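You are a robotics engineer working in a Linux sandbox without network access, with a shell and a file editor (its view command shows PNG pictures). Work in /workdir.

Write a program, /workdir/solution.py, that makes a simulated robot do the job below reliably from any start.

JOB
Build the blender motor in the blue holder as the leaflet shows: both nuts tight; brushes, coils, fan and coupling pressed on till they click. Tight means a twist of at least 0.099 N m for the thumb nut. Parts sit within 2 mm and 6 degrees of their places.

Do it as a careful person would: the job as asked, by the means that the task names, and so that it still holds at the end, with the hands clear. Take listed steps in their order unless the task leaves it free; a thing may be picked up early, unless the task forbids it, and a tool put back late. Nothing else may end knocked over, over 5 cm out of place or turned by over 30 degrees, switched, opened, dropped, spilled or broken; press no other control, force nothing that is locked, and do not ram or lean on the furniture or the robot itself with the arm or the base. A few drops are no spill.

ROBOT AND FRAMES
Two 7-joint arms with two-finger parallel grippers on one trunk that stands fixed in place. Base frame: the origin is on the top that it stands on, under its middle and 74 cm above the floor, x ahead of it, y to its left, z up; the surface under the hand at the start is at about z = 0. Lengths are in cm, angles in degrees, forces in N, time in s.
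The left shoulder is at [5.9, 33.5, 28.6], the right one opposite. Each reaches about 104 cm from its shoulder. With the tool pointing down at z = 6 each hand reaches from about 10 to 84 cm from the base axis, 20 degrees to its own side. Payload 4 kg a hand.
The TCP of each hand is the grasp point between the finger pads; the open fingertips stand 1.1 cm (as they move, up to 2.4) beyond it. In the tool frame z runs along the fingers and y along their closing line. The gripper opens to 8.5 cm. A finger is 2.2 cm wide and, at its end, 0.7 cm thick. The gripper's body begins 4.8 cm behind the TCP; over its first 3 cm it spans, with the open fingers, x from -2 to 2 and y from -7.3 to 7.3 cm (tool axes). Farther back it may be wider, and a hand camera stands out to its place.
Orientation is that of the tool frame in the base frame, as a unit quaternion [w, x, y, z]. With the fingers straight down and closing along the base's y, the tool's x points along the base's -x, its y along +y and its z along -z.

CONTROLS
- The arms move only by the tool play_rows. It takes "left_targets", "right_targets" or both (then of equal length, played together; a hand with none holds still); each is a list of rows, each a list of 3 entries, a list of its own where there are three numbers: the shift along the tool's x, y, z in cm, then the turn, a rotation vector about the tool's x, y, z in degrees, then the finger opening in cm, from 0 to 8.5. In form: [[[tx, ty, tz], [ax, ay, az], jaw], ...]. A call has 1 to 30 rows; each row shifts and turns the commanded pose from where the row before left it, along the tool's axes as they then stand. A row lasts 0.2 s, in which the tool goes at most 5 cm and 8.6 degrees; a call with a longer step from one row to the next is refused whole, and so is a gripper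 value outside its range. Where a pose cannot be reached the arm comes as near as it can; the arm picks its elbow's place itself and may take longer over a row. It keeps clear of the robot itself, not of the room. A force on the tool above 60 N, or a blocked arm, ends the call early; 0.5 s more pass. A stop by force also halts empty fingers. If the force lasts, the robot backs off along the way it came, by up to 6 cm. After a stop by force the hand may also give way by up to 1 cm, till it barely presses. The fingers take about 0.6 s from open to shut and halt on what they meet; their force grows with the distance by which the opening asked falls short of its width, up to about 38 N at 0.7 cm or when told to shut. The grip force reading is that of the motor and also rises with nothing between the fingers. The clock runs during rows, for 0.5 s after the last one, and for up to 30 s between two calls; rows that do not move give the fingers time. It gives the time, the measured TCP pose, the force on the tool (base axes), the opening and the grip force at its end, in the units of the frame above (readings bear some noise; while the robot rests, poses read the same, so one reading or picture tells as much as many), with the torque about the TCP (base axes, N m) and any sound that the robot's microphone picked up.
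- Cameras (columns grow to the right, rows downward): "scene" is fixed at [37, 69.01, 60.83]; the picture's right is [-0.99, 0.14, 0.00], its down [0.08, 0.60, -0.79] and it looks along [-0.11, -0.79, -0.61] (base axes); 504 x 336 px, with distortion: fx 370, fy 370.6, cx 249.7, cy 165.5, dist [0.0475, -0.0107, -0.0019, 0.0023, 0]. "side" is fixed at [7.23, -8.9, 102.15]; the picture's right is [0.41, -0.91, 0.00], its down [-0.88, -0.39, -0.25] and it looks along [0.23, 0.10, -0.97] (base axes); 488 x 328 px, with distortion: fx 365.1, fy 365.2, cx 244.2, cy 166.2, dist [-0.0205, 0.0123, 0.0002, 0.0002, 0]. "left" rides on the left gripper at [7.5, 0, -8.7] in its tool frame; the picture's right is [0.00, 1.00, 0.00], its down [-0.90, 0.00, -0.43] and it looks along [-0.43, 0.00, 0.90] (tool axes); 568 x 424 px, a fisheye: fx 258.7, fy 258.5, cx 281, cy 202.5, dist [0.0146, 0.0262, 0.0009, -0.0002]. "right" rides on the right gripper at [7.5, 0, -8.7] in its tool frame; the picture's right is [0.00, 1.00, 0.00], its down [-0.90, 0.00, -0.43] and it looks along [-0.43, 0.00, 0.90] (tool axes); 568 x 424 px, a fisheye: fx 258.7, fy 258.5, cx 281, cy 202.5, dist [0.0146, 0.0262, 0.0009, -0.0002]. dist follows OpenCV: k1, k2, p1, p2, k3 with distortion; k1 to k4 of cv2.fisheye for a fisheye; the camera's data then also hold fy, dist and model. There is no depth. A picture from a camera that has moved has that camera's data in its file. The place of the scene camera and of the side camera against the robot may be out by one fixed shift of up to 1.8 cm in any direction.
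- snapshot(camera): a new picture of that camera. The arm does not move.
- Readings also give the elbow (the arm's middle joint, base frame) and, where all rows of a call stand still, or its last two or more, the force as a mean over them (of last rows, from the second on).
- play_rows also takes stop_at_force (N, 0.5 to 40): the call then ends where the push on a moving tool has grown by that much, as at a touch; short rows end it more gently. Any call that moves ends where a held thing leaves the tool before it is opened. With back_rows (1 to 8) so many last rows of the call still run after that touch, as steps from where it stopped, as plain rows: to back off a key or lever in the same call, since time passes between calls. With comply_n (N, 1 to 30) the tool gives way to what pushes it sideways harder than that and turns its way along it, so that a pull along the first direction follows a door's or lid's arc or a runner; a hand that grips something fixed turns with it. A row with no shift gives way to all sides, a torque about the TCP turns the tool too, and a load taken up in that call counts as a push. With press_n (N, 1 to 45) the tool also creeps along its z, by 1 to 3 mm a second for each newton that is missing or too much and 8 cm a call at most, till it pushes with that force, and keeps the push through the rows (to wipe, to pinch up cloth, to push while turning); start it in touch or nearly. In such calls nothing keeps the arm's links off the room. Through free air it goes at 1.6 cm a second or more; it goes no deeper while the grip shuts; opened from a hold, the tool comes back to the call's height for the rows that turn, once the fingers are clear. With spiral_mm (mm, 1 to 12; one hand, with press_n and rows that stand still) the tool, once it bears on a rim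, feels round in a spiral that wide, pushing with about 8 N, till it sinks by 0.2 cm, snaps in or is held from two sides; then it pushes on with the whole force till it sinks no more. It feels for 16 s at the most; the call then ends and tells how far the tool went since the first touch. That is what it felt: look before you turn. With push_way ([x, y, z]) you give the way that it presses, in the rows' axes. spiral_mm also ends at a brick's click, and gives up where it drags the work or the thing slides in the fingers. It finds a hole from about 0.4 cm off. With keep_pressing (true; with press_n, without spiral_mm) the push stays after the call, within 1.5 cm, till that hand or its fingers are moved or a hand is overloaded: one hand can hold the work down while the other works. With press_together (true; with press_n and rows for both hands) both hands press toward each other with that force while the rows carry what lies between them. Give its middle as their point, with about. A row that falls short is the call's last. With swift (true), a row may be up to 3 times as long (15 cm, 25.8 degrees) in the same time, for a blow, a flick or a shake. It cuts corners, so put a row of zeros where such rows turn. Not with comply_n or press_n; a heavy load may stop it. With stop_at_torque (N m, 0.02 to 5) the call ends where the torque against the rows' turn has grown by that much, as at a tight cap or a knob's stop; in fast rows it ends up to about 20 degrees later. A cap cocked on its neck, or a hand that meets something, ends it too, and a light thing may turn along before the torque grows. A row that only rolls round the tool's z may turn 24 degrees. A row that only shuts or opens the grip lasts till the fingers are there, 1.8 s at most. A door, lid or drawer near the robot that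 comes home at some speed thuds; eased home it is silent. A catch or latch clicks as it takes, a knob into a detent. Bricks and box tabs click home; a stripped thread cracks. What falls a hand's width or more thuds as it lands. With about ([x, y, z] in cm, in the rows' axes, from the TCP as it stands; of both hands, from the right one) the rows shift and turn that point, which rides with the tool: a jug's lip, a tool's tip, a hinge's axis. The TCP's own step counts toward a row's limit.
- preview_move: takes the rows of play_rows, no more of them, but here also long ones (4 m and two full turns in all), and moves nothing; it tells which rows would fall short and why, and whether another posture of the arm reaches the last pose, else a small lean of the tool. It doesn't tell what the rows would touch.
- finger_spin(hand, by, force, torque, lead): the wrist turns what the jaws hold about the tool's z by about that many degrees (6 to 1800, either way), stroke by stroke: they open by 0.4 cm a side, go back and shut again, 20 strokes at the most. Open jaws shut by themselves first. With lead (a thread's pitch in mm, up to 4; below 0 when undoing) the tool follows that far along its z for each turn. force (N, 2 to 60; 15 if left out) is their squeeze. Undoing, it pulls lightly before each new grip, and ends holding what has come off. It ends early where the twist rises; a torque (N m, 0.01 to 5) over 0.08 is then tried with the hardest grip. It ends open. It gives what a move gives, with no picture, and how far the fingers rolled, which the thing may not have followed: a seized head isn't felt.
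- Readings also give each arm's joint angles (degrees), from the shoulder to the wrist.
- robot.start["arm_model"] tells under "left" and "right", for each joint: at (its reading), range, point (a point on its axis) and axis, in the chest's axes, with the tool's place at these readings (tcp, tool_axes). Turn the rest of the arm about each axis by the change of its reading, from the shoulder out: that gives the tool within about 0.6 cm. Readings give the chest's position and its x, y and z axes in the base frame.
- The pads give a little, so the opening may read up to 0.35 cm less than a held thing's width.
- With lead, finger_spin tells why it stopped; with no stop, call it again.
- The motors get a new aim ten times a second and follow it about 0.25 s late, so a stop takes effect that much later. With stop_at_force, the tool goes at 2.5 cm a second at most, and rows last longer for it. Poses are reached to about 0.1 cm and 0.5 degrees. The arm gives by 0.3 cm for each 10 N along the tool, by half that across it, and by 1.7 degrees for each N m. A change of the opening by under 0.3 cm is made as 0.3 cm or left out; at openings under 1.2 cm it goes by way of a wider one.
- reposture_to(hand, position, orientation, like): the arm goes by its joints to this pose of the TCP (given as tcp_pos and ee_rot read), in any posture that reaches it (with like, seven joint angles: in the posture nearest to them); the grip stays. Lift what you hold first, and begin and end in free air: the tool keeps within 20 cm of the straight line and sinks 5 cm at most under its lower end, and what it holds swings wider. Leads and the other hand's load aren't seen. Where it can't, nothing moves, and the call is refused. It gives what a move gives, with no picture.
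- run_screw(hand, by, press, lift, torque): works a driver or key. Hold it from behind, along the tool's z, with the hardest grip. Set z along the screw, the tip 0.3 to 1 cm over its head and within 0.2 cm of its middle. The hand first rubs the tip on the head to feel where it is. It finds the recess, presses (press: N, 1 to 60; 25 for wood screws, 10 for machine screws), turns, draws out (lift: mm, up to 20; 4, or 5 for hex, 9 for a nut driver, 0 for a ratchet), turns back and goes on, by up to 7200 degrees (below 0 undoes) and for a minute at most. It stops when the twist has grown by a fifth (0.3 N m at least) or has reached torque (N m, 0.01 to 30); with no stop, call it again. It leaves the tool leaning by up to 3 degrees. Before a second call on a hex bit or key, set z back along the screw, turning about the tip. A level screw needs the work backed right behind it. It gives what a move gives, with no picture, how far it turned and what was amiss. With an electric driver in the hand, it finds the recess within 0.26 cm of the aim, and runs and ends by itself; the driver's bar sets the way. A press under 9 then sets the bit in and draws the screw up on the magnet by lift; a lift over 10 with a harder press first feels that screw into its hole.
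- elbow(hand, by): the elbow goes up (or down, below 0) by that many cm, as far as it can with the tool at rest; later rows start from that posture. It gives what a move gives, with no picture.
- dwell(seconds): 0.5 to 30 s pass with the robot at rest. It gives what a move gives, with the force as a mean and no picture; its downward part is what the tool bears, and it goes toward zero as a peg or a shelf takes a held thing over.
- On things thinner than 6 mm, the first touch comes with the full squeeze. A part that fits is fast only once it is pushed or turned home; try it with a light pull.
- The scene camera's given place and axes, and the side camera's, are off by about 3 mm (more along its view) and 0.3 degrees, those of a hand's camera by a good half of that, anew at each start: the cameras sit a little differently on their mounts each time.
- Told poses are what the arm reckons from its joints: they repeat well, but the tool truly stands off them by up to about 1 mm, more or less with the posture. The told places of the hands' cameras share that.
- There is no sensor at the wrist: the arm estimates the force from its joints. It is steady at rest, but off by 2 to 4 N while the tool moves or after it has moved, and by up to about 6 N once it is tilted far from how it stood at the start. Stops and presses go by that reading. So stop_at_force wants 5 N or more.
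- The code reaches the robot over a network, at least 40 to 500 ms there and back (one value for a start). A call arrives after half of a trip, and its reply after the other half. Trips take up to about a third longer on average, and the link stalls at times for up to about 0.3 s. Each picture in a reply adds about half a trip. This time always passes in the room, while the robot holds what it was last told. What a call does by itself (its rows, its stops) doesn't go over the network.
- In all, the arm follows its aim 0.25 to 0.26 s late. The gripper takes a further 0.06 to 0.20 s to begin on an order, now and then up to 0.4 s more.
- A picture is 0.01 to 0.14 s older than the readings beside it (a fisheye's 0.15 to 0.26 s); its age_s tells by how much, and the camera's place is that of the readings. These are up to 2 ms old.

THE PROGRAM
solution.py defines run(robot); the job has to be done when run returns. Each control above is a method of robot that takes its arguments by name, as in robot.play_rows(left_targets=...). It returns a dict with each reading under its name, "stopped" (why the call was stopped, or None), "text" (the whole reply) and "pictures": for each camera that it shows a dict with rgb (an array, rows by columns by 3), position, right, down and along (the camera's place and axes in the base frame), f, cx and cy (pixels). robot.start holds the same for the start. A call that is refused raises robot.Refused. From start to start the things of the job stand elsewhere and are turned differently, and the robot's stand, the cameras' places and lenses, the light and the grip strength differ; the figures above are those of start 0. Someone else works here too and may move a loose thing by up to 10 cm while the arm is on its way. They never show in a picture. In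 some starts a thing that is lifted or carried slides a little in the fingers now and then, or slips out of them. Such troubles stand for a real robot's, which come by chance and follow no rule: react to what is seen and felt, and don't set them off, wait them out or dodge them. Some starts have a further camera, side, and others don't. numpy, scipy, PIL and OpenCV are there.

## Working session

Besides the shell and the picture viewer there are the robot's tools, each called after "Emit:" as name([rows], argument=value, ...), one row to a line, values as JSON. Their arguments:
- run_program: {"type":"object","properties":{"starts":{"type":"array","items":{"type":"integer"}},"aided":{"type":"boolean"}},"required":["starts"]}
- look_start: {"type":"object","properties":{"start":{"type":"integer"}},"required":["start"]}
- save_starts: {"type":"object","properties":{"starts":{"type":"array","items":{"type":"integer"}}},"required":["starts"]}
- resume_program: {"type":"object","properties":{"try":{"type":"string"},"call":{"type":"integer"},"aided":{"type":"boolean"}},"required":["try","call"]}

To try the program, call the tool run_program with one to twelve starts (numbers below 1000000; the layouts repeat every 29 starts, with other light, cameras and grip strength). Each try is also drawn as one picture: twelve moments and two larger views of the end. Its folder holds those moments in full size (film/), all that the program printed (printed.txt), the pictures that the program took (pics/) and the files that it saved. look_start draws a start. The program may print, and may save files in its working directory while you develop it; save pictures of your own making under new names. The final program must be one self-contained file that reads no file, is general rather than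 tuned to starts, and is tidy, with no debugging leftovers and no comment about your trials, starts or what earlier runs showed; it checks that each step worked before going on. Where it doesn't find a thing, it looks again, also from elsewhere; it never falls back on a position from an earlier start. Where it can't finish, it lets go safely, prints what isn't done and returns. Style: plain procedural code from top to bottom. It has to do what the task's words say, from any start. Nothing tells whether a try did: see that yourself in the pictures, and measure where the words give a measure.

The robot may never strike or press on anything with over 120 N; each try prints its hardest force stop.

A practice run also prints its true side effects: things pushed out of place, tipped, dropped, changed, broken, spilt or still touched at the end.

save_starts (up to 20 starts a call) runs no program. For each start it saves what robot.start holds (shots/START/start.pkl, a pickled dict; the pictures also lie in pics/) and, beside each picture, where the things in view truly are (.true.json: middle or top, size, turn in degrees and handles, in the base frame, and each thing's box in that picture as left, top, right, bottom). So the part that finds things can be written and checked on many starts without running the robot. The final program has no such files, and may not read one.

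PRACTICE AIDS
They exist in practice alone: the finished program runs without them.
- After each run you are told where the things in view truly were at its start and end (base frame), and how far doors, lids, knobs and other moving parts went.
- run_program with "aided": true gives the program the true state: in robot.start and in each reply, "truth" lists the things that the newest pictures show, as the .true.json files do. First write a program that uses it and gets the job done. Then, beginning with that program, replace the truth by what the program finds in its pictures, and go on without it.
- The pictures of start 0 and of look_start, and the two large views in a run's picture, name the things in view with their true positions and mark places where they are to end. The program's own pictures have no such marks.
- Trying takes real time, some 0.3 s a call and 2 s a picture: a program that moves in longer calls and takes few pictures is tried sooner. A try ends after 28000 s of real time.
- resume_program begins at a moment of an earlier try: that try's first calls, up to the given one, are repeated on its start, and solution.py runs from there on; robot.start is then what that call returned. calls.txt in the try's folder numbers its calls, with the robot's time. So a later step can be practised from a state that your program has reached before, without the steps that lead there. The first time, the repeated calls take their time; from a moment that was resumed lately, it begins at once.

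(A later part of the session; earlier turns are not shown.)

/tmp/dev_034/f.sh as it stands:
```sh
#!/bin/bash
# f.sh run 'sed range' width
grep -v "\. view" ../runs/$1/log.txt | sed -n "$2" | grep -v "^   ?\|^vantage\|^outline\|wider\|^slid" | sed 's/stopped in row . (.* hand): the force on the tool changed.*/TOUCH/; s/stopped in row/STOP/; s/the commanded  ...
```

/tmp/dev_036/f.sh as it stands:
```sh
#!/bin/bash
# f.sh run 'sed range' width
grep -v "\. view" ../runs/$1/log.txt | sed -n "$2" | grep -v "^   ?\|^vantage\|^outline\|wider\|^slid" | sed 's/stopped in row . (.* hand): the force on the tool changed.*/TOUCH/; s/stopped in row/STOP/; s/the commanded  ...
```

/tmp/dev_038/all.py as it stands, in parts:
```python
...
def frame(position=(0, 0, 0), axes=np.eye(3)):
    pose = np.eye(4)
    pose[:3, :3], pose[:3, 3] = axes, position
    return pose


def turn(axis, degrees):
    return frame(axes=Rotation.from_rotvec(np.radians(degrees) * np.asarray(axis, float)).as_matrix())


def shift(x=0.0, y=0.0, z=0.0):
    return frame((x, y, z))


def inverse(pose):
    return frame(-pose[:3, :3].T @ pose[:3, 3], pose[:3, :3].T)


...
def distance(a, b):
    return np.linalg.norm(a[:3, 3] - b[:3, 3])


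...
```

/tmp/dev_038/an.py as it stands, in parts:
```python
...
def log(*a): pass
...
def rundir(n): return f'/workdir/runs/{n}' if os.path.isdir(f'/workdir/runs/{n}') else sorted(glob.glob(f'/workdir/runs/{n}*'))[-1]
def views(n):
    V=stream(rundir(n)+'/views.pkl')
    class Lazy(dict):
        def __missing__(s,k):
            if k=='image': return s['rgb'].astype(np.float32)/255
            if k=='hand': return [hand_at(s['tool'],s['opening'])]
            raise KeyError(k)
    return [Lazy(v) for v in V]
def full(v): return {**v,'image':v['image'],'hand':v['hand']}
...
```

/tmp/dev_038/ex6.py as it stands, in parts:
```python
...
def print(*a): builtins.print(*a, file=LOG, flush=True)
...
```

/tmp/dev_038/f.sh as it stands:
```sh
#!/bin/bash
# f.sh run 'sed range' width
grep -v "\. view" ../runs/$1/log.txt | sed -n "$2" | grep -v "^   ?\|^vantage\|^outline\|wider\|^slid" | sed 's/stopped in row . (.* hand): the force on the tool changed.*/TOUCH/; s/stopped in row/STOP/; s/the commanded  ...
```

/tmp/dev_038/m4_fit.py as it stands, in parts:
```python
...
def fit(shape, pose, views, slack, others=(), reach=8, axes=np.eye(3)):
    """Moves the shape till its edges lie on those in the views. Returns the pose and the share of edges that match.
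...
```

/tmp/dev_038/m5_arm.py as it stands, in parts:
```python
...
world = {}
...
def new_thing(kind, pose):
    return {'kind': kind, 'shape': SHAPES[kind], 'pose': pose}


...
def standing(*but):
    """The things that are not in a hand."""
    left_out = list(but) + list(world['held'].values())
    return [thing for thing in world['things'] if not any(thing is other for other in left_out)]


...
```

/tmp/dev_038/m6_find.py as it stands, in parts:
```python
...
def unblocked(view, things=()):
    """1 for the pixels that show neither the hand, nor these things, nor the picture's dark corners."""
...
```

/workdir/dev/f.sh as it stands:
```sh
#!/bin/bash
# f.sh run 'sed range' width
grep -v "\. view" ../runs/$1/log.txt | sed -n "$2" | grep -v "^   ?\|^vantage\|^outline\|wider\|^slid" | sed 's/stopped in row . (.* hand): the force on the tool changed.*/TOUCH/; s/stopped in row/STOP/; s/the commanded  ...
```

```bash
cd /workdir/dev; ./f.sh 039_start321 '2230,2372p' 170 | grep  "^truth\|^left\|^grip\|^fit\|^plan" | head -70; sed -n '2230,2372p' ../runs/039_start321/log.txt | grep "^slid"
```

```text
truth choke coil off [-0.02 -0.08 0.06] tilt 180 yaw 120.0 z [9.0, 11.1] | host [0.1 -2.2 1.8] tilt 0 [7.1, 9.4]
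left [0.11 0. 0.33] mouth 1.0 -0.05 0.1
truth choke coil off [0.01 -0.03 0.06] tilt 180 yaw 120.0 z [9.0, 11.1] | host [-0.1 -2.2 1.8] tilt 0 [7.1, 9.4]
left [-0.12 -0.05 0.33] mouth 1.0 0.05 -0.1
truth choke coil off [-0.01 -0.06 0.06] tilt 180 yaw 120.0 z [9.0, 11.1] | host [0.1 -2.4 1.8] tilt 0 [7.1, 9.4]
left [0.1 -0.22 0.33] mouth 1.0 0.18 0.1
truth choke coil off [-0.02 -0.01 0.07] tilt 180 yaw 120.0 z [9.0, 11.1] | host [-0.1 -2. 1.8] tilt 0 [7.1, 9.4]
left [-0.09 0.13 0.32] mouth 1.0 -0.18 -0.1
truth choke coil off [0.06 -0.04 0.07] tilt 180 yaw 120.0 z [9.0, 11.1] | host [0.2 -2. 1.8] tilt 0 [7.1, 9.4]
left [0.13 0.16 0.32] mouth 1.0 -0.18 0.1
truth choke coil off [0.06 -0.01 0.1] tilt 180 yaw 120.0 z [9.0, 11.1] | host [-0. -2.3 1.8] tilt 0 [7.1, 9.4]
left [-0.07 -0.17 0.29] mouth 1.0 0.18 -0.1
truth choke coil off [0.01 -0.09 0.08] tilt 180 yaw 120.0 z [9.0, 11.1] | host [0.2 -2.2 1.8] tilt 0 [7.1, 9.4]
left [0.18 0.01 0.31] mouth 1.0 0 0.2
truth choke coil off [0.01 -0.07 0.08] tilt 180 yaw 120.0 z [9.0, 11.1] | host [-0.2 -2.2 1.8] tilt 0 [7.1, 9.4]
left [-0.22 -0.01 0.31] mouth 1.0 0 -0.2
grip coil 271 moved [0. 0. 0.] q 0.518 | wide [0.01 -0.03 0.24] [-0. -2.7 0.] q 0.518 | true [-0.01 0. -0.08] 180
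truth choke coil off [0.02 0.02 0.14] tilt 180 yaw 15.0 z [0.1, 2.2]
left [-0.03 -0.02 -0.] mouth 0.4 0 0
truth choke coil off [0.02 0.02 0.14] tilt 180 yaw 15.0 z [0.1, 2.2]
fit coil [272, 273] [62.97 15.98 -0.03] moved [-0.03 -0.02 -0.] [-0. -0. 0.33] q 0.504
truth choke coil off [0.03 0.02 -0.02] tilt 180 yaw 15.0 z [0.0, 2.1]
plan coil ('left', [1.68, 1.2 , 0.8 , 0.9]), 'to', [50., 3., 9.]), [-0., 0., 1.]))
fit coil [274, 275] [63.19 15.98 -0.03] moved [0.22 -0. -0.] [-0. -0. 0.11] q 0.475
fit coil [274, 275, 276] [63.21 15.96 -0.03] moved [0.02 -0.02 -0.] [0. -0. -0.09] q 0.456
grip coil 278 moved [0. 0. 0.] q 0.532 | wide [0.08 0.05 0.2] [-0.01 -1.09 0.] q 0.531 | true [-0.18 0.01 -0.03] 180
fit holder [277, 278] [49.95 4.97 0.] moved [-0.05 -0.06 0.] [0. 0. 0.05] q 0.645
truth choke coil off [0.13 0.2 0.03] tilt 180 yaw -91.0 z [9.0, 11.1] | host [0.09 -2. 1.8] tilt 0 [7.1, 9.4]
left [0.01 -0.02 0.37] mouth 1.0 0 0
grip coil 280 moved [0. 0. 0.] q 0.48 | wide [0.5 -0.03 0.34] [-0. 0.08 -0.03] q 0.356 | true [-0.22 -0.03 -0.04] 180
fit holder [279, 280] [49.96 4.99 0.] moved [0.01 0.02 0.] [0. -0. 0.09] q 0.684
truth choke coil off [0.17 0.16 0.03] tilt 180 yaw -91.0 z [9.0, 11.1] | host [0.19 -2. 1.8] tilt 0 [7.1, 9.4]
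left [0.06 0. 0.37] mouth 1.0 0 0
truth choke coil off [0.15 0.19 0.03] tilt 180 yaw -91.0 z [9.4, 11.5] | host [0.19 -1.9 2.2] tilt 0 [7.1, 9.4]
left [0.08 0.07 0.77] mouth 1.0 0.11 0
truth choke coil off [0.15 0.15 0.02] tilt 180 yaw -91.0 z [9.0, 11.1] | host [0.09 -2.1 1.8] tilt 0 [7.1, 9.4]
left [-0.02 -0.09 0.38] mouth 1.0 -0.11 0
grip coil 282 moved [0. 0. 0.] q 0.534 | wide [0.01 0.04 0.24] [-0.01 -2.69 0.] q 0.573 | true [-0.2 -0.07 -0.05] 180
fit holder [281, 282] [49.92 4.98 0.] moved [-0.04 -0.01 -0.] [0. 0. -0.13] q 0.662
truth choke coil off [0.17 0.18 0.04] tilt 180 yaw -91.0 z [9.0, 11.1] | host [0.1 -2. 1.8] tilt 0 [7.1, 9.4]
left [0.01 -0.01 0.36] mouth 1.0 0 0
truth choke coil off [0.22 0.24 0.04] tilt 180 yaw -91.0 z [9.0, 11.1] | host [0.2 -1.9 1.8] tilt 0 [7.1, 9.4]
left [0.06 0.03 0.36] mouth 1.0 0.11 0
truth choke coil off [0.17 0.21 0.06] tilt 180 yaw -91.0 z [9.0, 11.1] | host [0.1 -2.1 1.8] tilt 0 [7.1, 9.4]
left [0.01 -0.14 0.34] mouth 1.0 -0.11 0
truth choke coil off [0.13 0.16 0.06] tilt 179 yaw -91.0 z [9.4, 11.5] | host [-0. -1.9 2.2] tilt 0 [7.1, 9.4]
left [-0.05 0.11 0.74] mouth 1.0 0.05 0.1
slid? [-0.01  0.01 -0.12] [-0.24 -1.32] 0.297
slid? [-0.    0.   -0.21] [-0.08 -2.34] 0.314
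slid? [-0.01  0.01 -0.09] [-0.26 -1.06] 0.269
```

```bash
cd /workdir/dev; for r in 037_start254 037_start268 037_start272 037_start288 039_start345 039_start343 037_start228; do echo == $r; awk '/=== step coil/{c=1} /=== step fan/{c=0} c' ../runs/$r/log.txt | grep "^grip\|^plan\|^pressed\|TROUBLE\|^left.*mouth 1.0 0 0$" | sed 's/array(//g; s/  */ /g' | cut -c1-170; done | head -120
```

```text
== 037_start254
plan coil ('left', [11.92, 0. , 60. , -0.2 , 0.53, 0.9 ]), 'to', [48., 19., -0.]), [0., 0., 1.]))
grip coil 182 moved [0. 0. 0.] q 0.378 | wide [ 0.01 -0. -0.23] [-0. -3.9 -0.01] q 0.451 | true [ 0.06 -0. -0.03] 0
plan coil ('left', [1.27, 0. , 0. , 0.45, 0.82, 0.9 ]), 'to', [45., 3., 9.]), [-0., -0., 1.]))
grip coil 189 moved [0. 0. 0.] q 0.478 | wide [ 0.52 -0.01 0.3 ] [-0. -0.85 -0.01] q 0.431 | true [0.1 0.04 0.13] 1
left [ 0. -0.03 0.53] mouth 1.0 0 0
grip coil 191 moved [0. 0. 0.] q 0.494 | wide [ 0.03 -0. 0.13] [ 0. -1.53 -0. ] q 0.527 | true [0.04 0.02 0.09] 1
left [0.06 0.02 0.55] mouth 1.0 0 0
grip coil 193 moved [0. 0. 0.] q 0.507 | wide [0.56 0. 0.29] [0. 1.12 0. ] q 0.392 | true [ 0.15 -0.01 0.15] 1
left [ 0.02 -0.05 0.54] mouth 1.0 0 0
TROUBLE the coil did not go in
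grip coil 195 moved [0. 0. 0.] q 0.393 | wide [ 0.02 -0.01 0.09] [-0.01 -1.18 -0. ] q 0.398 | true [ 0.12 -0.03 0.11] 0
plan coil ('left', [ 1.44, 0. , 0. , -0.45, 0.82, 0.9 ]), 'to', [45., 3., 9.]), [0., 0., 1.]))
grip coil 202 moved [0. 0. 0.] q 0.526 | wide [ 0.18 -0. -0.15] [-0. 6.17 -0. ] q 0.449 | true [-0.02 -0.02 0.01] 1
left [ 0.01 -0.02 0.02] mouth 1.0 0 0
pressed [ 0.02 -0.06 -0.06] 1
plan coil None
plan coil ('left', [ 0.35, 0. , 90. , 0. , 1. , 0.9 ]), 'to', [47., 18., 1.]), [1., 0., 0.]))
plan coil ('left', [ 0.35, 0. , 90. , 0. , 1. , 0.9 ]), 'to', [47., 18., 1.]), [1., 0., 0.]))
plan coil ('left', [ 0.35, 0. , 90. , 0. , 1. , 0.9 ]), 'to', [47., 18., 1.]), [1., 0., 0.]))
grip coil 207 moved [0. 0. 0.] q 0.483 | wide [-0.03 -0.01 0.06] [0. 1.3 0. ] q 0.51 | true [ 0.08 0.07 -0.07] 90
plan coil ('left', [ 12.63, 0. , -45. , 0.45, 0.5 , 0.9 ]), 'to', [36., 19., -0.]), [0., 0., 1.]))
grip coil 214 moved [0. 0. 0.] q 0.456 | wide [-0.23 -0. -0.14] [ 0. 5.42 -0. ] q 0.427 | true [0.12 0.07 0.1 ] 0
plan coil ('right', [1.39, 0. , 0. , 0.45, 0.82, 0.9 ]), 'to', [45., 7., 8.]), [0., 0., 1.]))
grip coil 221 moved [0. 0. 0.] q 0.457 | wide [-0.05 -0.01 -0.01] [-0.01 2.36 0. ] q 0.456 | true [-0. 0.04 -0.05] 1
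left [ 0.05 -0.04 0.02] mouth 1.0 0 0
pressed [ 0.04 0.03 -0.08] 1
== 037_start268
plan coil None
plan coil ('left', [ 0.06, 0. , 90. , 0. , 1. , 0.9 ]), 'to', [50., 23., 1.]), [1., 0., 0.]))
plan coil ('left', [ 0.06, 0. , 90. , 0. , 1. , 0.9 ]), 'to', [50., 23., 1.]), [1., 0., 0.]))
plan coil ('left', [ 0.06, 0. , 90. , 0. , 1. , 0.9 ]), 'to', [50., 23., 1.]), [1., 0., 0.]))
grip coil 165 moved [0. 0. 0.] q 0.485 | wide [-0.08 0.01 0.07] [-0. 1.08 -0. ] q 0.535 | true [ 0.07 -0.08 0.02] 90
plan coil ('right', [12.04, 0. , 60. , -0.2 , 0.53, 0.9 ]), 'to', [51., 22., -0.]), [0., 0., 1.]))
grip coil 172 moved [0. 0. 0.] q 0.464 | wide [-0.1 -0.01 0.02] [0.01 0.03 0.01] q 0.444 | true [-0.01 0.05 -0.11] 0
plan coil ('left', [ 1.34, 0. , 0. , -0.45, 0.82, 0.9 ]), 'to', [45., 12., 8.]), [-0., -0., 1.]))
grip coil 179 moved [0. 0. 0.] q 0.566 | wide [-0.11 -0.02 0.09] [-0.01 -1.89 0. ] q 0.591 | true [ 0.03 0. -0.1 ] 0
left [ 0.04 -0.02 0.04] mouth 1.0 0 0
pressed [ 0.04 0.02 -0.07] 1
plan coil None
plan coil ('right', [ 9.58, 0. , 120. , 0.75, 0.6 , 0.9 ]), 'to', [60., 21., 1.]), [1., 0., 0.]))
plan coil ('right', [ 9.58, 0. , 120. , 0.75, 0.6 , 0.9 ]), 'to', [60., 21., 1.]), [1., 0., 0.]))
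plan coil ('right', [ 9.58, 0. , 120. , 0.75, 0.6 , 0.9 ]), 'to', [60., 21., 1.]), [1., 0., 0.]))
TROUBLE the coil slipped out
plan coil ('left', [12.02, 0. , 60. , -0.2 , 0.53, 0.9 ]), 'to', [60., 22., -0.]), [0., 0., 1.]))
grip coil 190 moved [0. 0. 0.] q 0.511 | wide [ 0.03 0.01 -0.18] [-0.01 -4.02 -0.02] q 0.505 | true [ 0.05 -0.01 -0.05] 0
plan coil ('left', [1.27, 0. , 0. , 0.45, 0.82, 0.9 ]), 'to', [45., 8., 9.]), [-0., -0., 1.]))
grip coil 197 moved [0. 0. 0.] q 0.532 | wide [-0.07 0.01 0.07] [-0.03 -0.46 -0. ] q 0.55 | true [ 0.04 -0.05 -0.07] 0
left [0.01 0.06 0.35] mouth 1.0 0 0
grip coil 199 moved [0. 0. 0.] q 0.565 | wide [-0.04 0.01 0.01] [-0.02 -0.75 -0. ] q 0.589 | true [ 0.08 -0.05 -0.08] 0
left [ 0.01 -0.01 0.37] mouth 1.0 0 0
grip coil 201 moved [0. 0. 0.] q 0.526 | wide [-0.04 0.01 0.03] [-0.02 -0.08 -0. ] q 0.531 | true [ 0. 0.01 -0.06] 0
left [0. 0. 0.36] mouth 1.0 0 0
pressed [-0.16 -0.06 -0.14] 1
== 037_start272
plan coil None
plan coil ('left', [ 1.65, 1. , 90. , 0.45, 0.99, 0.9 ]), 'to', [66., 11., 1.]), [1., 0., 0.]))
plan coil ('left', [ 1.65, 1. , 90. , 0.45, 0.99, 0.9 ]), 'to', [66., 11., 1.]), [1., 0., 0.]))
plan coil ('left', [ 1.65, 1. , 90. , 0.45, 0.99, 0.9 ]), 'to', [66., 11., 1.]), [1., 0., 0.]))
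grip coil 196 moved [0. 0. 0.] q 0.522 | wide [-0.1 -0.04 0.1 ] [-0.02 -0.09 -0.02] q 0.559 | true [-0.02 -0.01 -0.04] 90
plan coil ('right', [12.06, 0. , 60. , -0.2 , 0.53, 0.9 ]), 'to', [ 48., -17., -0.]), [0., 0., 1.]))
grip coil 203 moved [0. 0. 0.] q 0.333 | wide [ 0.03 -0.01 -0.2 ] [-0.01 -4.37 -0.02] q 0.449 | true [ 0.07 0.02 -0.06] 0
plan coil ('right', [ 1.27, 0. , 0. , -0.45, 0.82, 0.9 ]), 'to', [50., -7., 8.]), [-0., -0., 1.]))
grip coil 210 moved [0. 0. 0.] q 0.556 | wide [-0.04 -0.01 0.02] [0.01 0.54 0. ] q 0.567 | true [0.05 0.01 0.02] 1
left [0.08 0.05 0.36] mouth 1.0 0 0
grip coil 212 moved [0. 0. 0.] q 0.537 | wide [-0.05 -0. 0.03] [0.01 0.34 0. ] q 0.544 | true [ 0.08 0.02 -0.05] 1
left [ 0.03 -0.04 0.33] mouth 1.0 0 0
grip coil 214 moved [0. 0. 0.] q 0.551 | wide [-0.06 -0.01 0.03] [0.01 0.13 0. ] q 0.551 | true [ 0.05 -0.01 -0.06] 1
left [0.04 0.03 0.36] mouth 1.0 0 0
pressed [ 0.05 -0.13 -0.08] 1
plan coil None
plan coil ('left', [ 4.11, 0. , 90. , 0.2 , 0.86, 0.9 ]), 'to', [ 44., -16., 1.]), [1., 0., 0.]))
plan coil ('left', [ 4.11, 0. , 90. , 0.2 , 0.86, 0.9 ]), 'to', [ 44., -16., 1.]), [1., 0., 0.]))
plan coil ('left', [ 4.11, 0. , 90. , 0.2 , 0.86, 0.9 ]), 'to', [ 44., -16., 1.]), [1., 0., 0.]))
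grip coil 219 moved [0. 0. 0.] q 0.499 | wide [-0.07 -0.01 0.1 ] [0. 1.08 0.02] q 0.527 | true [-0. 0.07 -0.05] 91
plan coil ('right', [11.99, 0. , 60. , -0.2 , 0.53, 0.9 ]), 'to', [ 45., -17., -0.]), [0., 0., 1.]))
grip coil 226 moved [0. 0. 0.] q 0.352 | wide [ 0.07 -0.01 -0.21] [-0.01 -5.04 -0.01] q 0.454 | true [0.11 0.01 0.01] 0
plan coil ('right', [1.28, 0. , 0. , 0.45, 0.82, 0.9 ]), 'to', [50., -3., 9.]), [-0., -0., 1.]))
grip coil 233 moved [0. 0. 0.] q 0.413 | wide [ 0.46 -0.01 0.31] [ 0.01 -0.85 -0.01] q 0.374 | true [0.04 0.04 0.08] 0
left [0.02 0.09 0.52] mouth 1.0 0 0
grip coil 235 moved [0. 0. 0.] q 0.434 | wide [ 0.49 -0.01 0.31] [ 0. 0.15 -0.01] q 0.367 | true [-0.03 0.04 0.19] 0
left [ 0.02 -0.04 0.18] mouth 1.0 0 0
grip coil 237 moved [0. 0. 0.] q 0.461 | wide [-0.07 -0.01 0.16] [-0.01 -1.06 0. ] q 0.5 | true [-0.03 0.01 0.16] 0
left [ 0.03 -0.04 0.17] mouth 1.0 0 0
TROUBLE the coil did not go in
grip coil 239 moved [0. 0. 0.] q 0.478 | wide [-0.08 -0.01 0.13] [-0.01 -0.05 0. ] q 0.498 | true [ 0.02 -0.04 0.04] 0
plan coil ('right', [ 1.42, 0. , 0. , -0.45, 0.82, 0.9 ]), 'to', [50., -3., 9.]), [0., 0., 1.]))
grip coil 246 moved [0. 0. 0.] q 0.485 | wide [ 0.23 -0. -0.12] [-0.01 8.35 -0. ] q 0.515 | true [ 0.08 0.02 -0.06] 0
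left [-0.01 0.02 0.06] mouth 1.0 0 0
pressed [ 0.01 0.06 -0.03] 1
== 037_start288
plan coil None
plan coil None
plan coil None
plan coil None
plan coil ('right', [ 8.08, 1. , 90. , 0.75, 0.26, 0.4 ]), 'to', [58., -1., 1.]), [1., 0., 0.]))
grip coil 181 moved [0. 0. 0.] q 0.3 | wide [-0.13 0.03 0.01] [-0.02 -0.01 0.03] q 0.373 | true [ 0. 0.01 -0.12] 93
plan coil ('left', [ 12.73, 0. , -38. , 0.45, 0.49, 0.9 ]), 'to', [42., 16., -0.]), [0., 0., 1.]))
grip coil 188 moved [0. 0. 0.] q 0.504 | wide [-0.03 0.01 0.02] [ 0.01 -0.41 -0.01] q 0.505 | true [ 0.02 -0.04 0.06] 0
plan coil ('left', [1.34, 0. , 0. , 0.45, 0.82, 0.9 ]), 'to', [50., 3., 9.]), [-0., 0., 1.]))
grip coil 195 moved [0. 0. 0.] q 0.547 | wide [-0.05 -0.01 0.06] [-0. -0.47 0. ] q 0.572 | true [0.09 0.06 0.01] 0
left [0. 0.03 0.4 ] mouth 1.0 0 0
grip coil 197 moved [0. 0. 0.] q 0.55 | wide [-0.05 -0. 0.03] [ 0.01 -0.85 0. ] q 0.585 | true [0.08 0.03 0. ] 0
left [0.01 0.01 0.06] mouth 1.0 0 0
pressed [ 0.06 -0.03 -0.03] 1
plan coil ('left', [12.14, 0. , 60. , -0.2 , 0.53, 0.9 ]), 'to', [42., 16., -0.]), [0., 0., 1.]))
grip coil 202 moved [0. 0. 0.] q 0.485 | wide [ 0. 0. -0.2] [-0.01 -5.47 -0.02] q 0.549 | true [ 0.05 0.02 -0.1 ] 0
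plan coil ('right', [1.36, 0. , 0. , 0.45, 0.82, 0.9 ]), 'to', [50., 7., 8.]), [ 0., -0., 1.]))
grip coil 209 moved [0. 0. 0.] q 0.356 | wide [ 0.48 -0.01 0.35] [-0. -2.48 -0.01] q 0.371 | true [-0.1 -0.07 -0.07] 1
left [0.08 0.09 0.33] mouth 1.0 0 0
grip coil 211 moved [0. 0. 0.] q 0.336 | wide [0.51 0. 0.34] [-0.03 -1.43 0. ] q 0.374 | true [-0.03 0. -0.12] 0
left [0.07 0.08 0.33] mouth 1.0 0 0
grip coil 213 moved [0. 0. 0.] q 0.323 | wide [ 0.51 -0. 0.34] [-0.02 -1.08 -0. ] q 0.371 | true [-0.07 -0.04 -0.1 ] 0
left [0.07 0.04 0.31] mouth 1.0 0 0
TROUBLE the coil did not go in
grip coil 215 moved [0. 0. 0.] q 0.433 | wide [-0.17 0.02 0.02] [-0. 1.22 -0. ] q 0.407 | true [-0.11 -0.02 -0.05] 0
plan coil ('left', [ 1.26, 0. , 0. , -0.45, 0.82, 0.9 ]), 'to', [50., 7., 8.]), [-0., 0., 1.]))
grip coil 222 moved [0. 0. 0.] q 0.593 | wide [-0.17 -0. 0.18] [-0. -1.52 0. ] q 0.679 | true [ 0.02 -0.02 -0.07] 0
left [0. 0.01 0.02] mouth 1.0 0 0
pressed [ 0.06 0.02 -0.07] 1
```

```bash
cd /workdir/dev; cat an.py t5.py t3.py; sed -n '2089,2180p' ../runs/039_start321/log.txt | grep -v "^   \. " | cut -c1-170 | head -50
```

```text
import os,sys
_d='/workdir/dev/'
exec(''.join(open(f).read() for f in sorted(__import__('glob').glob(_d+'m[0-9]*_*.py')))+open(_d+'dbg.py').read())
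def log(*a): pass
def stream(fn):
    out=[]
    with open(fn,'rb') as f:
        while True:
            try: out.append(pickle.load(f))
            except EOFError: return out
def rundir(n): return f'/workdir/runs/{n}' if os.path.isdir(f'/workdir/runs/{n}') else sorted(glob.glob(f'/workdir/runs/{n}*'))[-1]
def views(n):
    V=stream(rundir(n)+'/views.pkl')
    class Lazy(dict):
        def __missing__(s,k):
            if k=='image': return s['rgb'].astype(np.float32)/255
            if k=='hand': return [hand_at(s['tool'],s['opening'])]
            raise KeyError(k)
    return [Lazy(v) for v in V]
def full(v): return {**v,'image':v['image'],'hand':v['hand']}
def fits(n): return stream(rundir(n)+'/fits.pkl')
def survey(n):
    V=[full(v) for v in views(n)]; T,M=pickle.load(open(rundir(n)+'/truth.pkl','rb'))
    for v in V: v['pose']=v['tool']@M[v['side']]
    return V
NAMES={'wound stator':'stator','wound rotor':'rotor','brush plate':'plate','bridge bracket':'bridge','shaft bearing':'bearing','long spacer':'long spacer','short spacer':'short spacer','thumb nut':'nut','carbon brush':'brush','choke coil':'coil'}
def truth(start):
    out=[]
    for f in sorted(glob.glob(f'/workdir/shots/{start%29}/pics/*.true.json')):
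        d=json.load(open(f)); d=d if isinstance(d,list) else d['things']
        for t in d:
            if t['name'] in NAMES and not any(t['name']==u['name'] and t['centre']==u['centre'] for u in out): out.append(t)
    return out
def true_things(start):
    T=truth(start); tp=lambda t: shift(t['centre'][0],t['centre'][1],t['foot_top_z'][0])@turn(Z,t['yaw'])
    out=[new_thing(NAMES[t['name']],tp(t)) for t in T if NAMES[t['name']] not in('brush','coil')]
    g=lambda k:[t['pose'] for t in out if t['kind']==k]
    WT=g('stator')[0]@shift(5,4.75,-0.4); L=g('long spacer'); BT=max(L,key=lambda p:p[:3,3]@L[0][:3,1])@shift(z=-0.4)
    return out+[new_thing('white tray',WT),new_thing('blue tray',BT),new_thing('stand',g('rotor')[0]@shift(z=-0.7)),new_thing('fan',WT@shift(5,4.75,0.4)),new_thing('coupling',BT@shift(6.45,6.15,0.4))]
MN='HOLE DARK BRASS COPPER RED ORANGE BROWN IRON STEEL WHITE CREAM BLUE SKY MAT'.split()

def inspections(n):
    V=views(n); S=stream(rundir(n)+'/inspect.pkl')
    class Seq:
        def __len__(s): return len(S)
        def __getitem__(s,k):
            kinds,spot,ids,things=S[k]
            vs=[full(V[i]) for i in ids]; T=[new_thing(k,p) for k,p in things]
            for v in vs: v['unblocked']=unblocked(v,[t for t in T if t['kind']=='leaflet'])
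            return kinds,spot,vs,T
    return Seq()
exec(open('p2.py').read().split("if __name__")[0])
run,n=sys.argv[1],int(sys.argv[2])
kinds,spot,vs,T=inspections(run)[n]
sheet([overlay(v,[],P=spot,size=float(sys.argv[3]),n=420) for v in vs],3)
for t in T:
    if np.linalg.norm(middle(t)[:2]-spot[:2])<22 and t['kind'] in CONTENTS: print(t['kind'],t['pose'][:3,3],heading(t['pose'][:3,0]),'spot in it',apply(inverse(t['pose']),spot))
exec(open('an.py').read())
import re
# every first inspection after a loss: try the landing guesses of all of that kind's places
for run in sys.argv[1:]:
    L=open(rundir(run)+'/log.txt').read().split('\n'); I=inspections(run); n=-1; lost=None
    for l in L:
        if l.startswith('forget'): m=re.match(r'forget (.*) \[(.*)\]',l); lost=(m[1],np.array([float(x) for x in m[2].split()]))
        if not l.startswith('inspect'): continue
        n+=1
        if not lost: continue
        (kind,pos),lost=lost,None
        kinds,spot,vs,T=I[n]; world.update(things=T,held={'left':None,'right':None})
        for t in T:
            if t['kind'] in CONTENTS: world[t['kind']]=t
        goals=[world['holder']['pose']@shift(*p)@shift(z=s*(k not in CLICKING)) for k,p,s in STEPS if k==kind]
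        goals=[g for g in goals if np.linalg.norm(g[:2,3]-pos[:2])<1.5 and not any(t['kind']==kind and distance(t['pose'],g)<0.8 for t in T)]
        if not goals or not vs: continue
        guess={**new_thing(kind,frame(pos-SHAPES[kind]['middle'])),'goal':goals[0]}
        res=[]; log=lambda *a: res.append(a) if a[0]=='   ?' and a[2]==0.12 else None
        p=recognise([kind],middle({**guess,'pose':goals[0]}),vs,guess)
        b=max(res,key=lambda a:a[-1])
        print(run[-3:],n,kind,'was',l[l.index(']')+2:][:62].replace('array',''),'| best landing z %.2f m %.2f q %.2f s %.2f'%(b[4][2],b[6],b[8],b[9]),'->',p and (middle(p).round(2),p['pose'][2,2].round(2)),flush=True)
DROP coil [49.92  2.85 15.06]
forget coil [49.91  2.86 15.06]
TROUBLE the coil slipped out
=== step coil 3 call 1341
vantage [49.95  2.84  9.56] (np.float64(6.0749638132204185), 'right')
fit holder [231, 232, 233] [49.97  5.02 -0.  ] moved [0.02 0.03 0.  ] [-0.   -0.    0.03] q 0.653
   ? guess coil 0.163
   ? coil 0.12 [-0. -0.  1.] [49.8   2.93  8.75] match -0.242 q 0.425 0.238
   ? coil 0.12 [-0.  0.  1.] [49.82  2.94  9.75] match -0.399 q 0.34 0.184
   ? coil 0.12 [-0.  0.  1.] [49.81  2.95  9.93] match -0.391 q 0.358 0.237
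   ? coil 0.12 [-0.  0.  1.] [49.8   2.87 10.73] match -0.471 q 0.284 -0.136
   ? coil 0 [0. 0. 1.] [49.55  4.05  9.2 ] match -0.02 q 0.395 0.15
   ? coil -0.05 [ 0.74 -0.    0.67] [49.73  3.17  9.8 ] match 0.077 q 0.543 0.497
   ? coil 0 [ 1. -0.  0.] [49.67  3.48  8.81] match -0.176 q 0.308 0.048
   ? coil -0.05 [ 0.76 -0.   -0.65] [49.68  3.55 10.16] match 0.063 q 0.524 0.503
   ? coil 0 [ 1. -0. -0.] [49.65  3.32  8.79] match -0.23 q 0.351 0.049
   ? coil -0.05 [ 0.77  0.   -0.64] [49.68  3.55 10.16] match 0.066 q 0.529 0.51
   ? coil 0 [-0. -0. -1.] [49.94  5.04  9.23] match -0.005 q 0.704 0.583
   ? coil -0.05 [ 0.67  0.   -0.74] [49.62  3.6  10.14] match 0.017 q 0.429 0.36
inspect [49.95  2.84  9.56] ('coil', array([49.68,  3.55, 10.16]), array([ 0.77,  0.  , -0.64]), array([0.07, 0.53, 0.51]))
plan coil None
plan coil ('right', array([3.56, 1.2 , 1.  , 0.9 ]), 'to', array([59.,  3.,  1.]), array([1., 0., 0.]))
plan coil ('right', array([3.56, 1.2 , 1.  , 0.9 ]), 'to', array([59.,  3.,  1.]), array([1., 0., 0.]))
plan coil ('right', array([3.56, 1.2 , 1.  , 0.9 ]), 'to', array([59.,  3.,  1.]), array([1., 0., 0.]))
   wider coil 0.471 0.502 [-0.01 -0.1   0.05]
fit coil [234, 235] [49.58  4.17 10.89] moved [ 0.05 -0.18  0.06] [-1.36 -0.2   0.15] q 0.471
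   colours coil 0.471 0.273
   wider coil 0.441 0.444 [-0.    0.   -0.01]
fit coil [234, 235, 236] [49.57  4.16 10.88] moved [-0.   -0.   -0.01] [0.27 0.33 0.02] q 0.441
   colours coil 0.441 0.343
slid? [ 0.02 -0.01  0.03] [0.38 0.31] 0.204
grip coil 238 moved [0. 0. 0.] q 0.204 | wide [-0.03  0.02  0.01] [-0.   -0.25 -0.01] q 0.211 | true [ 0.39 -0.02  0.13] 90
truth choke coil off [ 0.18  0.3  -0.14] tilt 90 yaw 150.0 z [-0.2, 1.4]
left [0.02 0.   0.09] mouth 0.4 0 0
truth choke coil off [ 0.18  0.3  -0.14] tilt 90 yaw 150.0 z [-0.2, 1.4]
   wider coil 0.499 0.498 [-0. -0.  0.]
fit coil [239, 240] [59.36  3.06  0.61] moved [-0.11 -0.02 -0.  ] [0.5 0.  0. ] q 0.499
   colours coil 0.499 0.687
fit fan [239, 240] [71.12 -7.44  0.4 ] moved [ 0.07 -0.06  0.  ] [ 0.    0.   -0.24] q 0.618
truth choke coil off [ 0.22  0.42 -0.01] tilt 90 yaw 150.0 z [-0.2, 1.5]
=== step coil 4 call 1388
plan coil ('left', array([11.97,  1.2 ,  0.53,  0.9 ]), 'to', array([48., 19., -0.]), array([0., 0., 1.]))
```

```bash
cd /workdir/dev; for r in 323 327; do n=$(grep -n "DROP coil" ../runs/039_start$r/log.txt | tail -1 | cut -d: -f1); sed -n "$((n-8)),$((n+110))p" ../runs/039_start$r/log.txt | grep -v "^   \. view\|^   \. .* repo" | sed 's/array(//g; s/  */ /g' | cut -c1-150 | head -48; echo =========; done
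```

```text
fit coil [251, 252, 253] [ 45.01 -34.98 -0.03] moved [-0.01 -0. 0. ] [-0. 0. 0.15] q 0.692
 . 1477 t3371 play r 2 [ 45.46 -35.07 3.04] F [0. 2. 3.] w 1.19 34.0 
 . 1478 t3373 play r 3 [ 45.44 -35.1 4.55] F [ 1. 2. -0.] w 1.19 34.5 
 . 1479 t3375 play r 5 [ 45.47 -35.05 20.03] F [-0. 1. -1.] w 1.19 34.0 
 . 1482 t3384 play r 2 [22.45 -0.08 17.09] F [-1. 1. 2.] w 1.19 33.3 
DROP coil [22.9 -0.08 15.07]
 . 1483 t3387 play r 9 [22.46 -0.07 17.11] F [-1. 1. 2.] w 0.0 26.6 
forget coil [22.91 -0.07 15.09]
 . 1484 t3389 play r 2 [22.46 -0.07 17.1 ] F [-1. 1. 2.] w 2.09 0.1 
TROUBLE the coil slipped out
=== step coil 2 call 1484
vantage [22.92 -0.04 9.56] (np.float64(6.676873601975466), 'left')
 . 1485 t3391 play l 2 [17.9 77.29 49.53] F [-3. 1. -3.] w 8.53 0.0 
 . 1496 t3420 play l 2 [20.4 -7.36 15.73] F [-1. 2. -2.] w 8.53 0.1 
 . 1499 t3425 play l 2 [31.2 -4.99 17.21] F [-1. 0. -2.] w 8.53 0.0 
fit holder [254, 255, 256] [24.94 -0.01 -0. ] moved [-0.13 0.03 0. ] [-0. 0. 0.04] q 0.734
 ? guess coil 0.259
 ? coil 0.12 [-0. 0. 1.] [22.89 0.03 8.78] match -0.332 q 0.635 0.367
 ? coil 0.12 [0. 0. 1.] [22.89 0.03 9.73] match -0.132 q 0.694 0.703
 ? coil 0.12 [0. 0. 1.] [22.89 0.03 9.75] match -0.126 q 0.697 0.71
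 ? coil 0.12 [ 0. -0. 1.] [22.91 0.02 10.11] match -0.201 q 0.566 0.544
 ? coil 0 [0. 0. 1.] [22.91 0.02 9.2 ] match -0.268 q 0.507 0.266
 ? coil -0.05 [0. 0. 1.] [22.89 0.02 9.72] match -0.128 q 0.697 0.537
 ? coil 0 [ 1. -0. 0.] [23.35 -0.65 8.8 ] match -0.284 q 0.289 0.003
 ? coil -0.05 [ 1. -0. 0.] [24.71 -0.18 9.86] match -0.07 q 0.411 0.147
 ? coil 0 [1. 0. 0.] [23.03 -0.23 8.8 ] match -0.328 q 0.337 -0.029
 ? coil -0.05 [ 1. -0. 0.] [24.68 0.12 9.59] match -0.07 q 0.48 0.191
 ? coil 0 [ 0. 0. -1.] [22.9 0. 9.2] match -0.33 q 0.482 0.094
 ? coil -0.05 [-0. 0. -1.] [22.89 0.03 10.22] match -0.128 q 0.579 0.436
inspect [22.92 -0.04 9.56] None
vantage [22.92 -0.04 9.56] (np.float64(12.402130870101765), 'right')
 . 1502 t3432 play r 2 [ 17.86 -77.24 49.47] F [0. 1. 0.] w 8.53 0.0 
 . 1513 t3462 play r 2 [26.77 14.04 28.77] F [1. 2. 0.] w 8.53 0.0 
 . 1516 t3467 play r 2 [11.35 -0.01 31.57] F [-0. 3. 2.] w 8.53 0.1 
fit holder [257, 258, 259] [25.09 -0.06 -0. ] moved [ 0.15 -0.05 0. ] [ 0. -0. -0.42] q 0.608
vantage [22.8 0.1 9.48] (np.float64(6.682315927370205), 'right')
 . 1520 t3475 play r 2 [ 26.73 -14.02 28.8 ] F [1. 3. 2.] w 8.53 0.0 
 . 1527 t3493 play r 2 [27.72 -5.73 15.69] F [-0. 2. 3.] w 8.53 0.2 
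 . 1528 t3495 play r 3 [27.72 -5.74 20.03] F [-1. 2. -1.] w 8.53 0.1 
 . 1530 t3499 play r 2 [31.13 4.88 17.23] F [1. 2. 1.] w 8.53 0.1 
 . 1532 t3501 play r 2 [31.14 4.88 17.22] F [1. 2. 1.] w 8.53 0.1 
fit holder [260, 261, 262] [24.9 -0.05 -0. ] moved [-0.19 0.02 0. ] [-0. -0. 0.46] q 0.752
 ? coil 0 [0. 0. 1.] [22.8 0.01 9.2 ] match -0.229 q 0.553 0.331
 ? coil -0.05 [-0. 0. 1.] [22.86 0. 9.73] match -0.067 q 0.662 0.532
 ? coil 0 [ 1. -0. 0.] [22.74 0.28 8.81] match -0.364 q 0.42 0.037
 ? coil -0.05 [1. 0. 0.] [24.41 -0.04 9.75] match -0.118 q 0.447 0.126
 ? coil 0 [ 1. -0. -0.] [22.81 0.35 8.8 ] match -0.315 q 0.4 0.045
 ? coil -0.05 [ 1. 0. -0.] [24.64 -0.05 9.69] match -0.064 q 0.532 0.197
=========
fit coil [251, 252, 253] [50.87 22.21 -0.03] moved [-0.02 0.02 0. ] [-0. -0. -0.] q 0.588
 . 1461 t2761 play l 2 [50.44 22.36 3.11] F [-0. 0. -2.] w 1.2 40.2 
 . 1462 t2762 play l 3 [50.48 22.34 4.57] F [ 1. 2. -1.] w 1.2 39.8 
 . 1463 t2763 play l 3 [50.52 22.3 9.09] F [ 0. -0. -1.] w 1.2 40.0 
 . 1466 t2769 play l 3 [50. 12.6 13.58] F [ 1. 1. -1.] w 1.2 39.7 
DROP coil [50.01 12.14 11.49]
 . 1467 t2772 play l 9 [50. 12.6 13.58] F [ 1. 1. -1.] w 0.0 32.3 
forget coil [50.01 12.14 11.49]
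 . 1468 t2773 play l 2 [50. 12.6 13.58] F [ 1. 1. -1.] w 2.08 0.1 
TROUBLE the coil slipped out
=== step coil 2 call 1468
vantage [50.01 12.11 9.56] (np.float64(6.097029770919858), 'right')
 . 1469 t2775 play r 2 [ 17.85 -77.27 49.53] F [-0. 1. -1.] w 8.48 0.0 
 . 1470 t2777 play l 3 [50.03 12.57 19.9 ] F [-0. 0. -1.] w 2.08 0.0 
 . 1479 t2796 play r 2 [42.71 14.62 15.93] F [ 0. 0. -0.] w 8.48 0.1 
 . 1482 t2799 play r 2 [45.12 3.75 17.48] F [-0. 1. -1.] w 8.48 0.0 
fit holder [254, 255, 256] [49.94 9.99 -0. ] moved [-0.07 0.03 0. ] [-0. 0. -0.22] q 0.652
 ? guess coil 0.302
 ? coil 0.12 [0. 0. 1.] [50.17 12.05 8.94] match -0.32 q 0.555 0.355
 ? coil 0.12 [ 0. -0. 1.] [50.16 12.02 9.54] match -0.207 q 0.567 0.471
 ? coil 0.12 [0. 0. 1.] [50.03 12.02 9.7 ] match -0.161 q 0.589 0.563
 ? coil 0.12 [-0. -0. 1.] [50.12 11.93 10.34] match -0.364 q 0.439 0.23
 ? coil 0 [-0. 0. 1.] [50.01 12.02 9.2 ] match -0.229 q 0.542 0.32
 ? coil -0.05 [-0. 0. 1.] [50.03 12.02 9.69] match -0.136 q 0.605 0.421
 ? coil 0 [1. 0. 0.] [49.91 9.84 8.79] match -0.003 q 0.0 -0.182
 ? coil -0.05 [ 1. -0. 0.] [49.79 10.08 9.65] match -0.042 q 0.435 0.175
 ? coil 0 [1. 0. 0.] [49.87 9.89 8.79] match -0.002 q 0.0 -0.189
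 ? coil -0.05 [ 1. -0. 0.] [49.89 10.17 9.71] match -0.056 q 0.425 0.142
 ? coil 0 [ 0. -0. -1.] [49.86 9.6 9.21] match -0.038 q 0.528 0.271
 ? coil -0.05 [-0. 0. -1.] [50.05 12.02 10.21] match -0.137 q 0.491 0.35
inspect [50.01 12.11 9.56] None
vantage [50.01 12.11 9.56] (np.float64(11.875982708804612), 'left')
 . 1485 t2805 play l 2 [17.85 77.27 49.48] F [ 1. 0. -1.] w 8.48 0.1 
 . 1494 t2824 play l 2 [46.2 26.08 28.79] F [ 0. 1. -0.] w 8.48 0.0 
 . 1497 t2827 play l 2 [39.86 6.23 31.6 ] F [ 0. 0. -2.] w 8.48 0.2 
fit holder [257, 258, 259] [50. 10.1 -0. ] moved [ 0.06 0.11 -0. ] [ 0. -0. 0.26] q 0.758
vantage [50.1 12.4 9.48] (np.float64(6.0975369361641905), 'right')
 . 1500 t2833 play r 2 [ 17.85 -77.26 49.49] F [ 1. 1. -1.] w 8.48 0.1 
 . 1509 t2851 play r 2 [42.81 14.88 15.82] F [ 1. -0. -0.] w 8.48 0.0 
 . 1512 t2854 play r 2 [45.23 3.97 17.33] F [ 0. 1. -1.] w 8.48 0.0 
fit holder [260, 261, 262] [50. 9.95 -0. ] moved [ 0.01 -0.15 0. ] [-0. 0. -0.13] q 0.624
 ? coil 0 [0. 0. 1.] [50.18 12.02 9.94] match -0.158 q 0.522 0.4
 ? coil -0.05 [-0. -0. 1.] [50.06 12. 9.69] match -0.122 q 0.626 0.465
 ? coil 0 [ 1. 0. -0.] [49.95 10.39 9.61] match -0.145 q 0.463 0.189
 ? coil -0.05 [1. 0. 0.] [49.89 10.06 9.84] match -0.135 q 0.454 0.11
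 ? coil 0 [1. 0. 0.] [50. 10.07 9.59] match -0.109 q 0.473 0.236
 ? coil -0.05 [ 0.95 -0. 0.3 ] [49.88 10.1 9.78] match -0.067 q 0.473 0.209
 ? coil 0 [-0. 0. -1.] [50.04 12.01 10.03] match -0.172 q 0.466 0.376
=========
```

```bash
cd /workdir/dev; nproc; cat > t9.py <<'EOF'
exec(open('an.py').read())
import re
kind=sys.argv[1]
SP={'coil':[turn(X,180),shift(z=0.46)@turn(X,180)]}[kind]
for run in sys.argv[2:]:
    L=open(rundir(run)+'/log.txt').read().split('\n'); V=views(run); out=[]
    for l in L:
        m=re.match(r'fit %s \[(\d+), (\d+), (\d+)\] \[(.*?)\]'%kind,l)
        if not m: continue
        ids=[int(m[1]),int(m[2])]; pos=np.array([float(x) for x in m[4].split()]); last=int(m[3])
        if distance(V[ids[1]]['tool'],V[last]['tool'])>5.5 or V[last]['opening']>8: continue
        T=[new_thing(k,p) for k,p in V[last]['things']]; world.update(things=T,held={'left':None,'right':None})
        part=min([t for t in T if t['kind']==kind],key=lambda t:np.linalg.norm(t['pose'][:3,3]-pos))
        vs=[full(V[i]) for i in ids]
        for v in vs: v['unblocked']=unblocked(v,[t for t in T if t['kind']=='leaflet'])
        c=frame(part['shape']['middle'])
        q=[fit(part['shape'],part['pose']@c@s@inverse(c),vs,[0.05,0.05,0.05,0,0,5],standing(part),4)[1] for s in [np.eye(4)]+SP]
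        out.append('%d u%.0f %.2f|%.2f,%.2f%s'%(last,part['pose'][2,2],q[0],q[1],q[2],' <<<' if max(q[1:])>q[0]+0.0 else ''))
    print(run[-3:],'; '.join(out),flush=True)
EOF
ls ../runs | grep "^03[79]" | xargs -P 4 -n 6 python3 t9.py coil 2>&1 | cut -c1-420
```

```text
2
228 165 u-0 0.62|0.30,0.55; 172 u0 0.65|0.48,0.53; 179 u1 0.64|0.38,0.50; 188 u0 0.76|0.58,0.67; 195 u1 0.64|0.37,0.57
267 154 u-0 0.69|0.32,0.56; 161 u0 0.61|0.32,0.55; 168 u1 0.69|0.46,0.56; 173 u-0 0.70|0.54,0.62; 180 u1 0.69|0.40,0.54
319 175 u0 0.77|0.55,0.58; 182 u0 0.65|0.41,0.53; 189 u0 0.68|0.50,0.59; 196 u1 0.67|0.50,0.55; 203 u0 0.70|0.52,0.61; 210 u1 0.71|0.56,0.60
332 180 u-0 0.65|0.40,0.54; 187 u1 0.67|0.48,0.57; 193 u-0 0.65|0.39,0.57; 200 u1 0.69|0.47,0.56; 205 u-0 0.75|0.52,0.62; 212 u1 0.70|0.49,0.59
230 191 u0 0.68|0.35,0.56; 198 u0 0.69|0.54,0.58; 205 u1 0.71|0.45,0.58; 212 u-0 0.63|0.43,0.53; 219 u1 0.71|0.51,0.58
337 183 u0 0.70|0.50,0.53; 189 u1 0.68|0.46,0.58; 194 u0 0.65|0.47,0.57; 201 u1 0.70|0.50,0.57
268 163 u0 0.73|0.50,0.54; 170 u0 0.58|0.40,0.48; 177 u1 0.73|0.49,0.60; 182 u-0 0.55|0.30,0.42; 188 u0 0.73|0.45,0.60; 195 u1 0.72|0.46,0.60
339 
254 180 u-0 0.76|0.49,0.64; 187 u1 0.76|0.52,0.62; 200 u1 0.73|0.49,0.59; 205 u0 0.71|0.52,0.55; 212 u0 0.79|0.40,0.57; 219 u1 0.75|0.52,0.61
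269 161 u0 0.69|0.60,0.59; 168 u0 0.74|0.56,0.61; 175 u1 0.70|0.50,0.58; 180 u-0 0.71|0.41,0.56; 187 u0 0.72|0.53,0.60; 194 u1 0.73|0.53,0.60
343 226 u-0 0.66|0.38,0.48; 233 u-0 0.66|0.36,0.51; 240 u0 0.69|0.49,0.59; 247 u1 0.65|0.46,0.55; 256 u0 0.67|0.45,0.56; 262 u-0 0.68|0.46,0.58; 269 u1 0.64|0.44,0.53
255 178 u0 0.67|0.40,0.52; 185 u-0 0.72|0.31,0.53; 192 u0 0.68|0.46,0.57; 199 u1 0.66|0.45,0.53; 204 u-0 0.69|0.49,0.58; 211 u1 0.71|0.44,0.58
321 200 u0 0.72|0.36,0.62; 207 u1 0.68|0.47,0.57; 216 u0 0.59|0.36,0.50; 223 u0 0.69|0.55,0.57; 230 u1 0.75|0.51,0.62; 236 u-1 0.48|0.33,0.51 <<<; 243 u0 0.76|0.43,0.72; 250 u1 0.47|0.58,0.45 <<<; 263 u1 0.49|0.66,0.49 <<<; 276 u1 0.48|0.52,0.45 <<<; 289 u1 0.53|0.61,0.52 <<<; 302 u1 0.51|0.60,0.49 <<<; 315 u1 0.52|0.59,0.48 <<<; 321 u-1 0.65|0.38,0.58; 328 u0 0.68|0.56,0.57; 335 u1 0.72|0.49,0.59
345 176 u-0 0.64|0.39,0.48; 183 u0 0.75|0.52,0.62; 190 u1 0.69|0.49,0.57; 199 u-0 0.65|0.49,0.57; 206 u1 0.63|0.45,0.52
272 194 u-0 0.63|0.37,0.46; 201 u0 0.67|0.50,0.57; 208 u1 0.71|0.46,0.57; 217 u-0 0.70|0.51,0.58; 224 u0 0.68|0.51,0.61; 231 u1 0.72|0.45,0.60; 244 u1 0.71|0.48,0.57
265 161 u0 0.73|0.35,0.55; 168 u0 0.67|0.54,0.58; 175 u1 0.73|0.50,0.60; 182 u0 0.76|0.56,0.58; 189 u1 0.67|0.41,0.54
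323 228 u-0 0.65|0.39,0.55; 234 u-0 0.60|0.38,0.52; 241 u1 0.72|0.54,0.62; 246 u-0 0.70|0.52,0.60; 253 u1 0.72|0.48,0.61
324 
347 208 u0 0.67|0.29,0.47; 215 u0 0.64|0.42,0.54; 222 u1 0.75|0.51,0.60; 227 u0 0.68|0.47,0.56; 234 u1 0.71|0.48,0.57
266 177 u-0 0.72|0.50,0.58; 184 u1 0.68|0.50,0.56; 191 u0 0.75|0.52,0.63; 198 u1 0.71|0.51,0.58
284 182 u-0 0.72|0.50,0.58; 189 u0 0.68|0.32,0.52; 196 u0 0.71|0.51,0.61; 203 u1 0.73|0.51,0.60; 208 u0 0.71|0.48,0.60; 215 u1 0.68|0.50,0.56
327 212 u0 0.72|0.51,0.57; 219 u0 0.71|0.53,0.59; 225 u0 0.65|0.53,0.52; 232 u0 0.70|0.51,0.58; 239 u1 0.68|0.52,0.58; 246 u0 0.54|0.43,0.56 <<<; 253 u1 0.66|0.44,0.53
329 210 u-0 0.61|0.48,0.53; 217 u1 0.78|0.56,0.64; 224 u-0 0.72|0.55,0.59; 231 u1 0.71|0.53,0.59
288 179 u0 0.63|0.41,0.55; 186 u-0 0.78|0.42,0.55; 193 u1 0.73|0.55,0.61; 200 u-0 0.67|0.53,0.58; 207 u1 0.72|0.50,0.57; 220 u1 0.76|0.51,0.63
```

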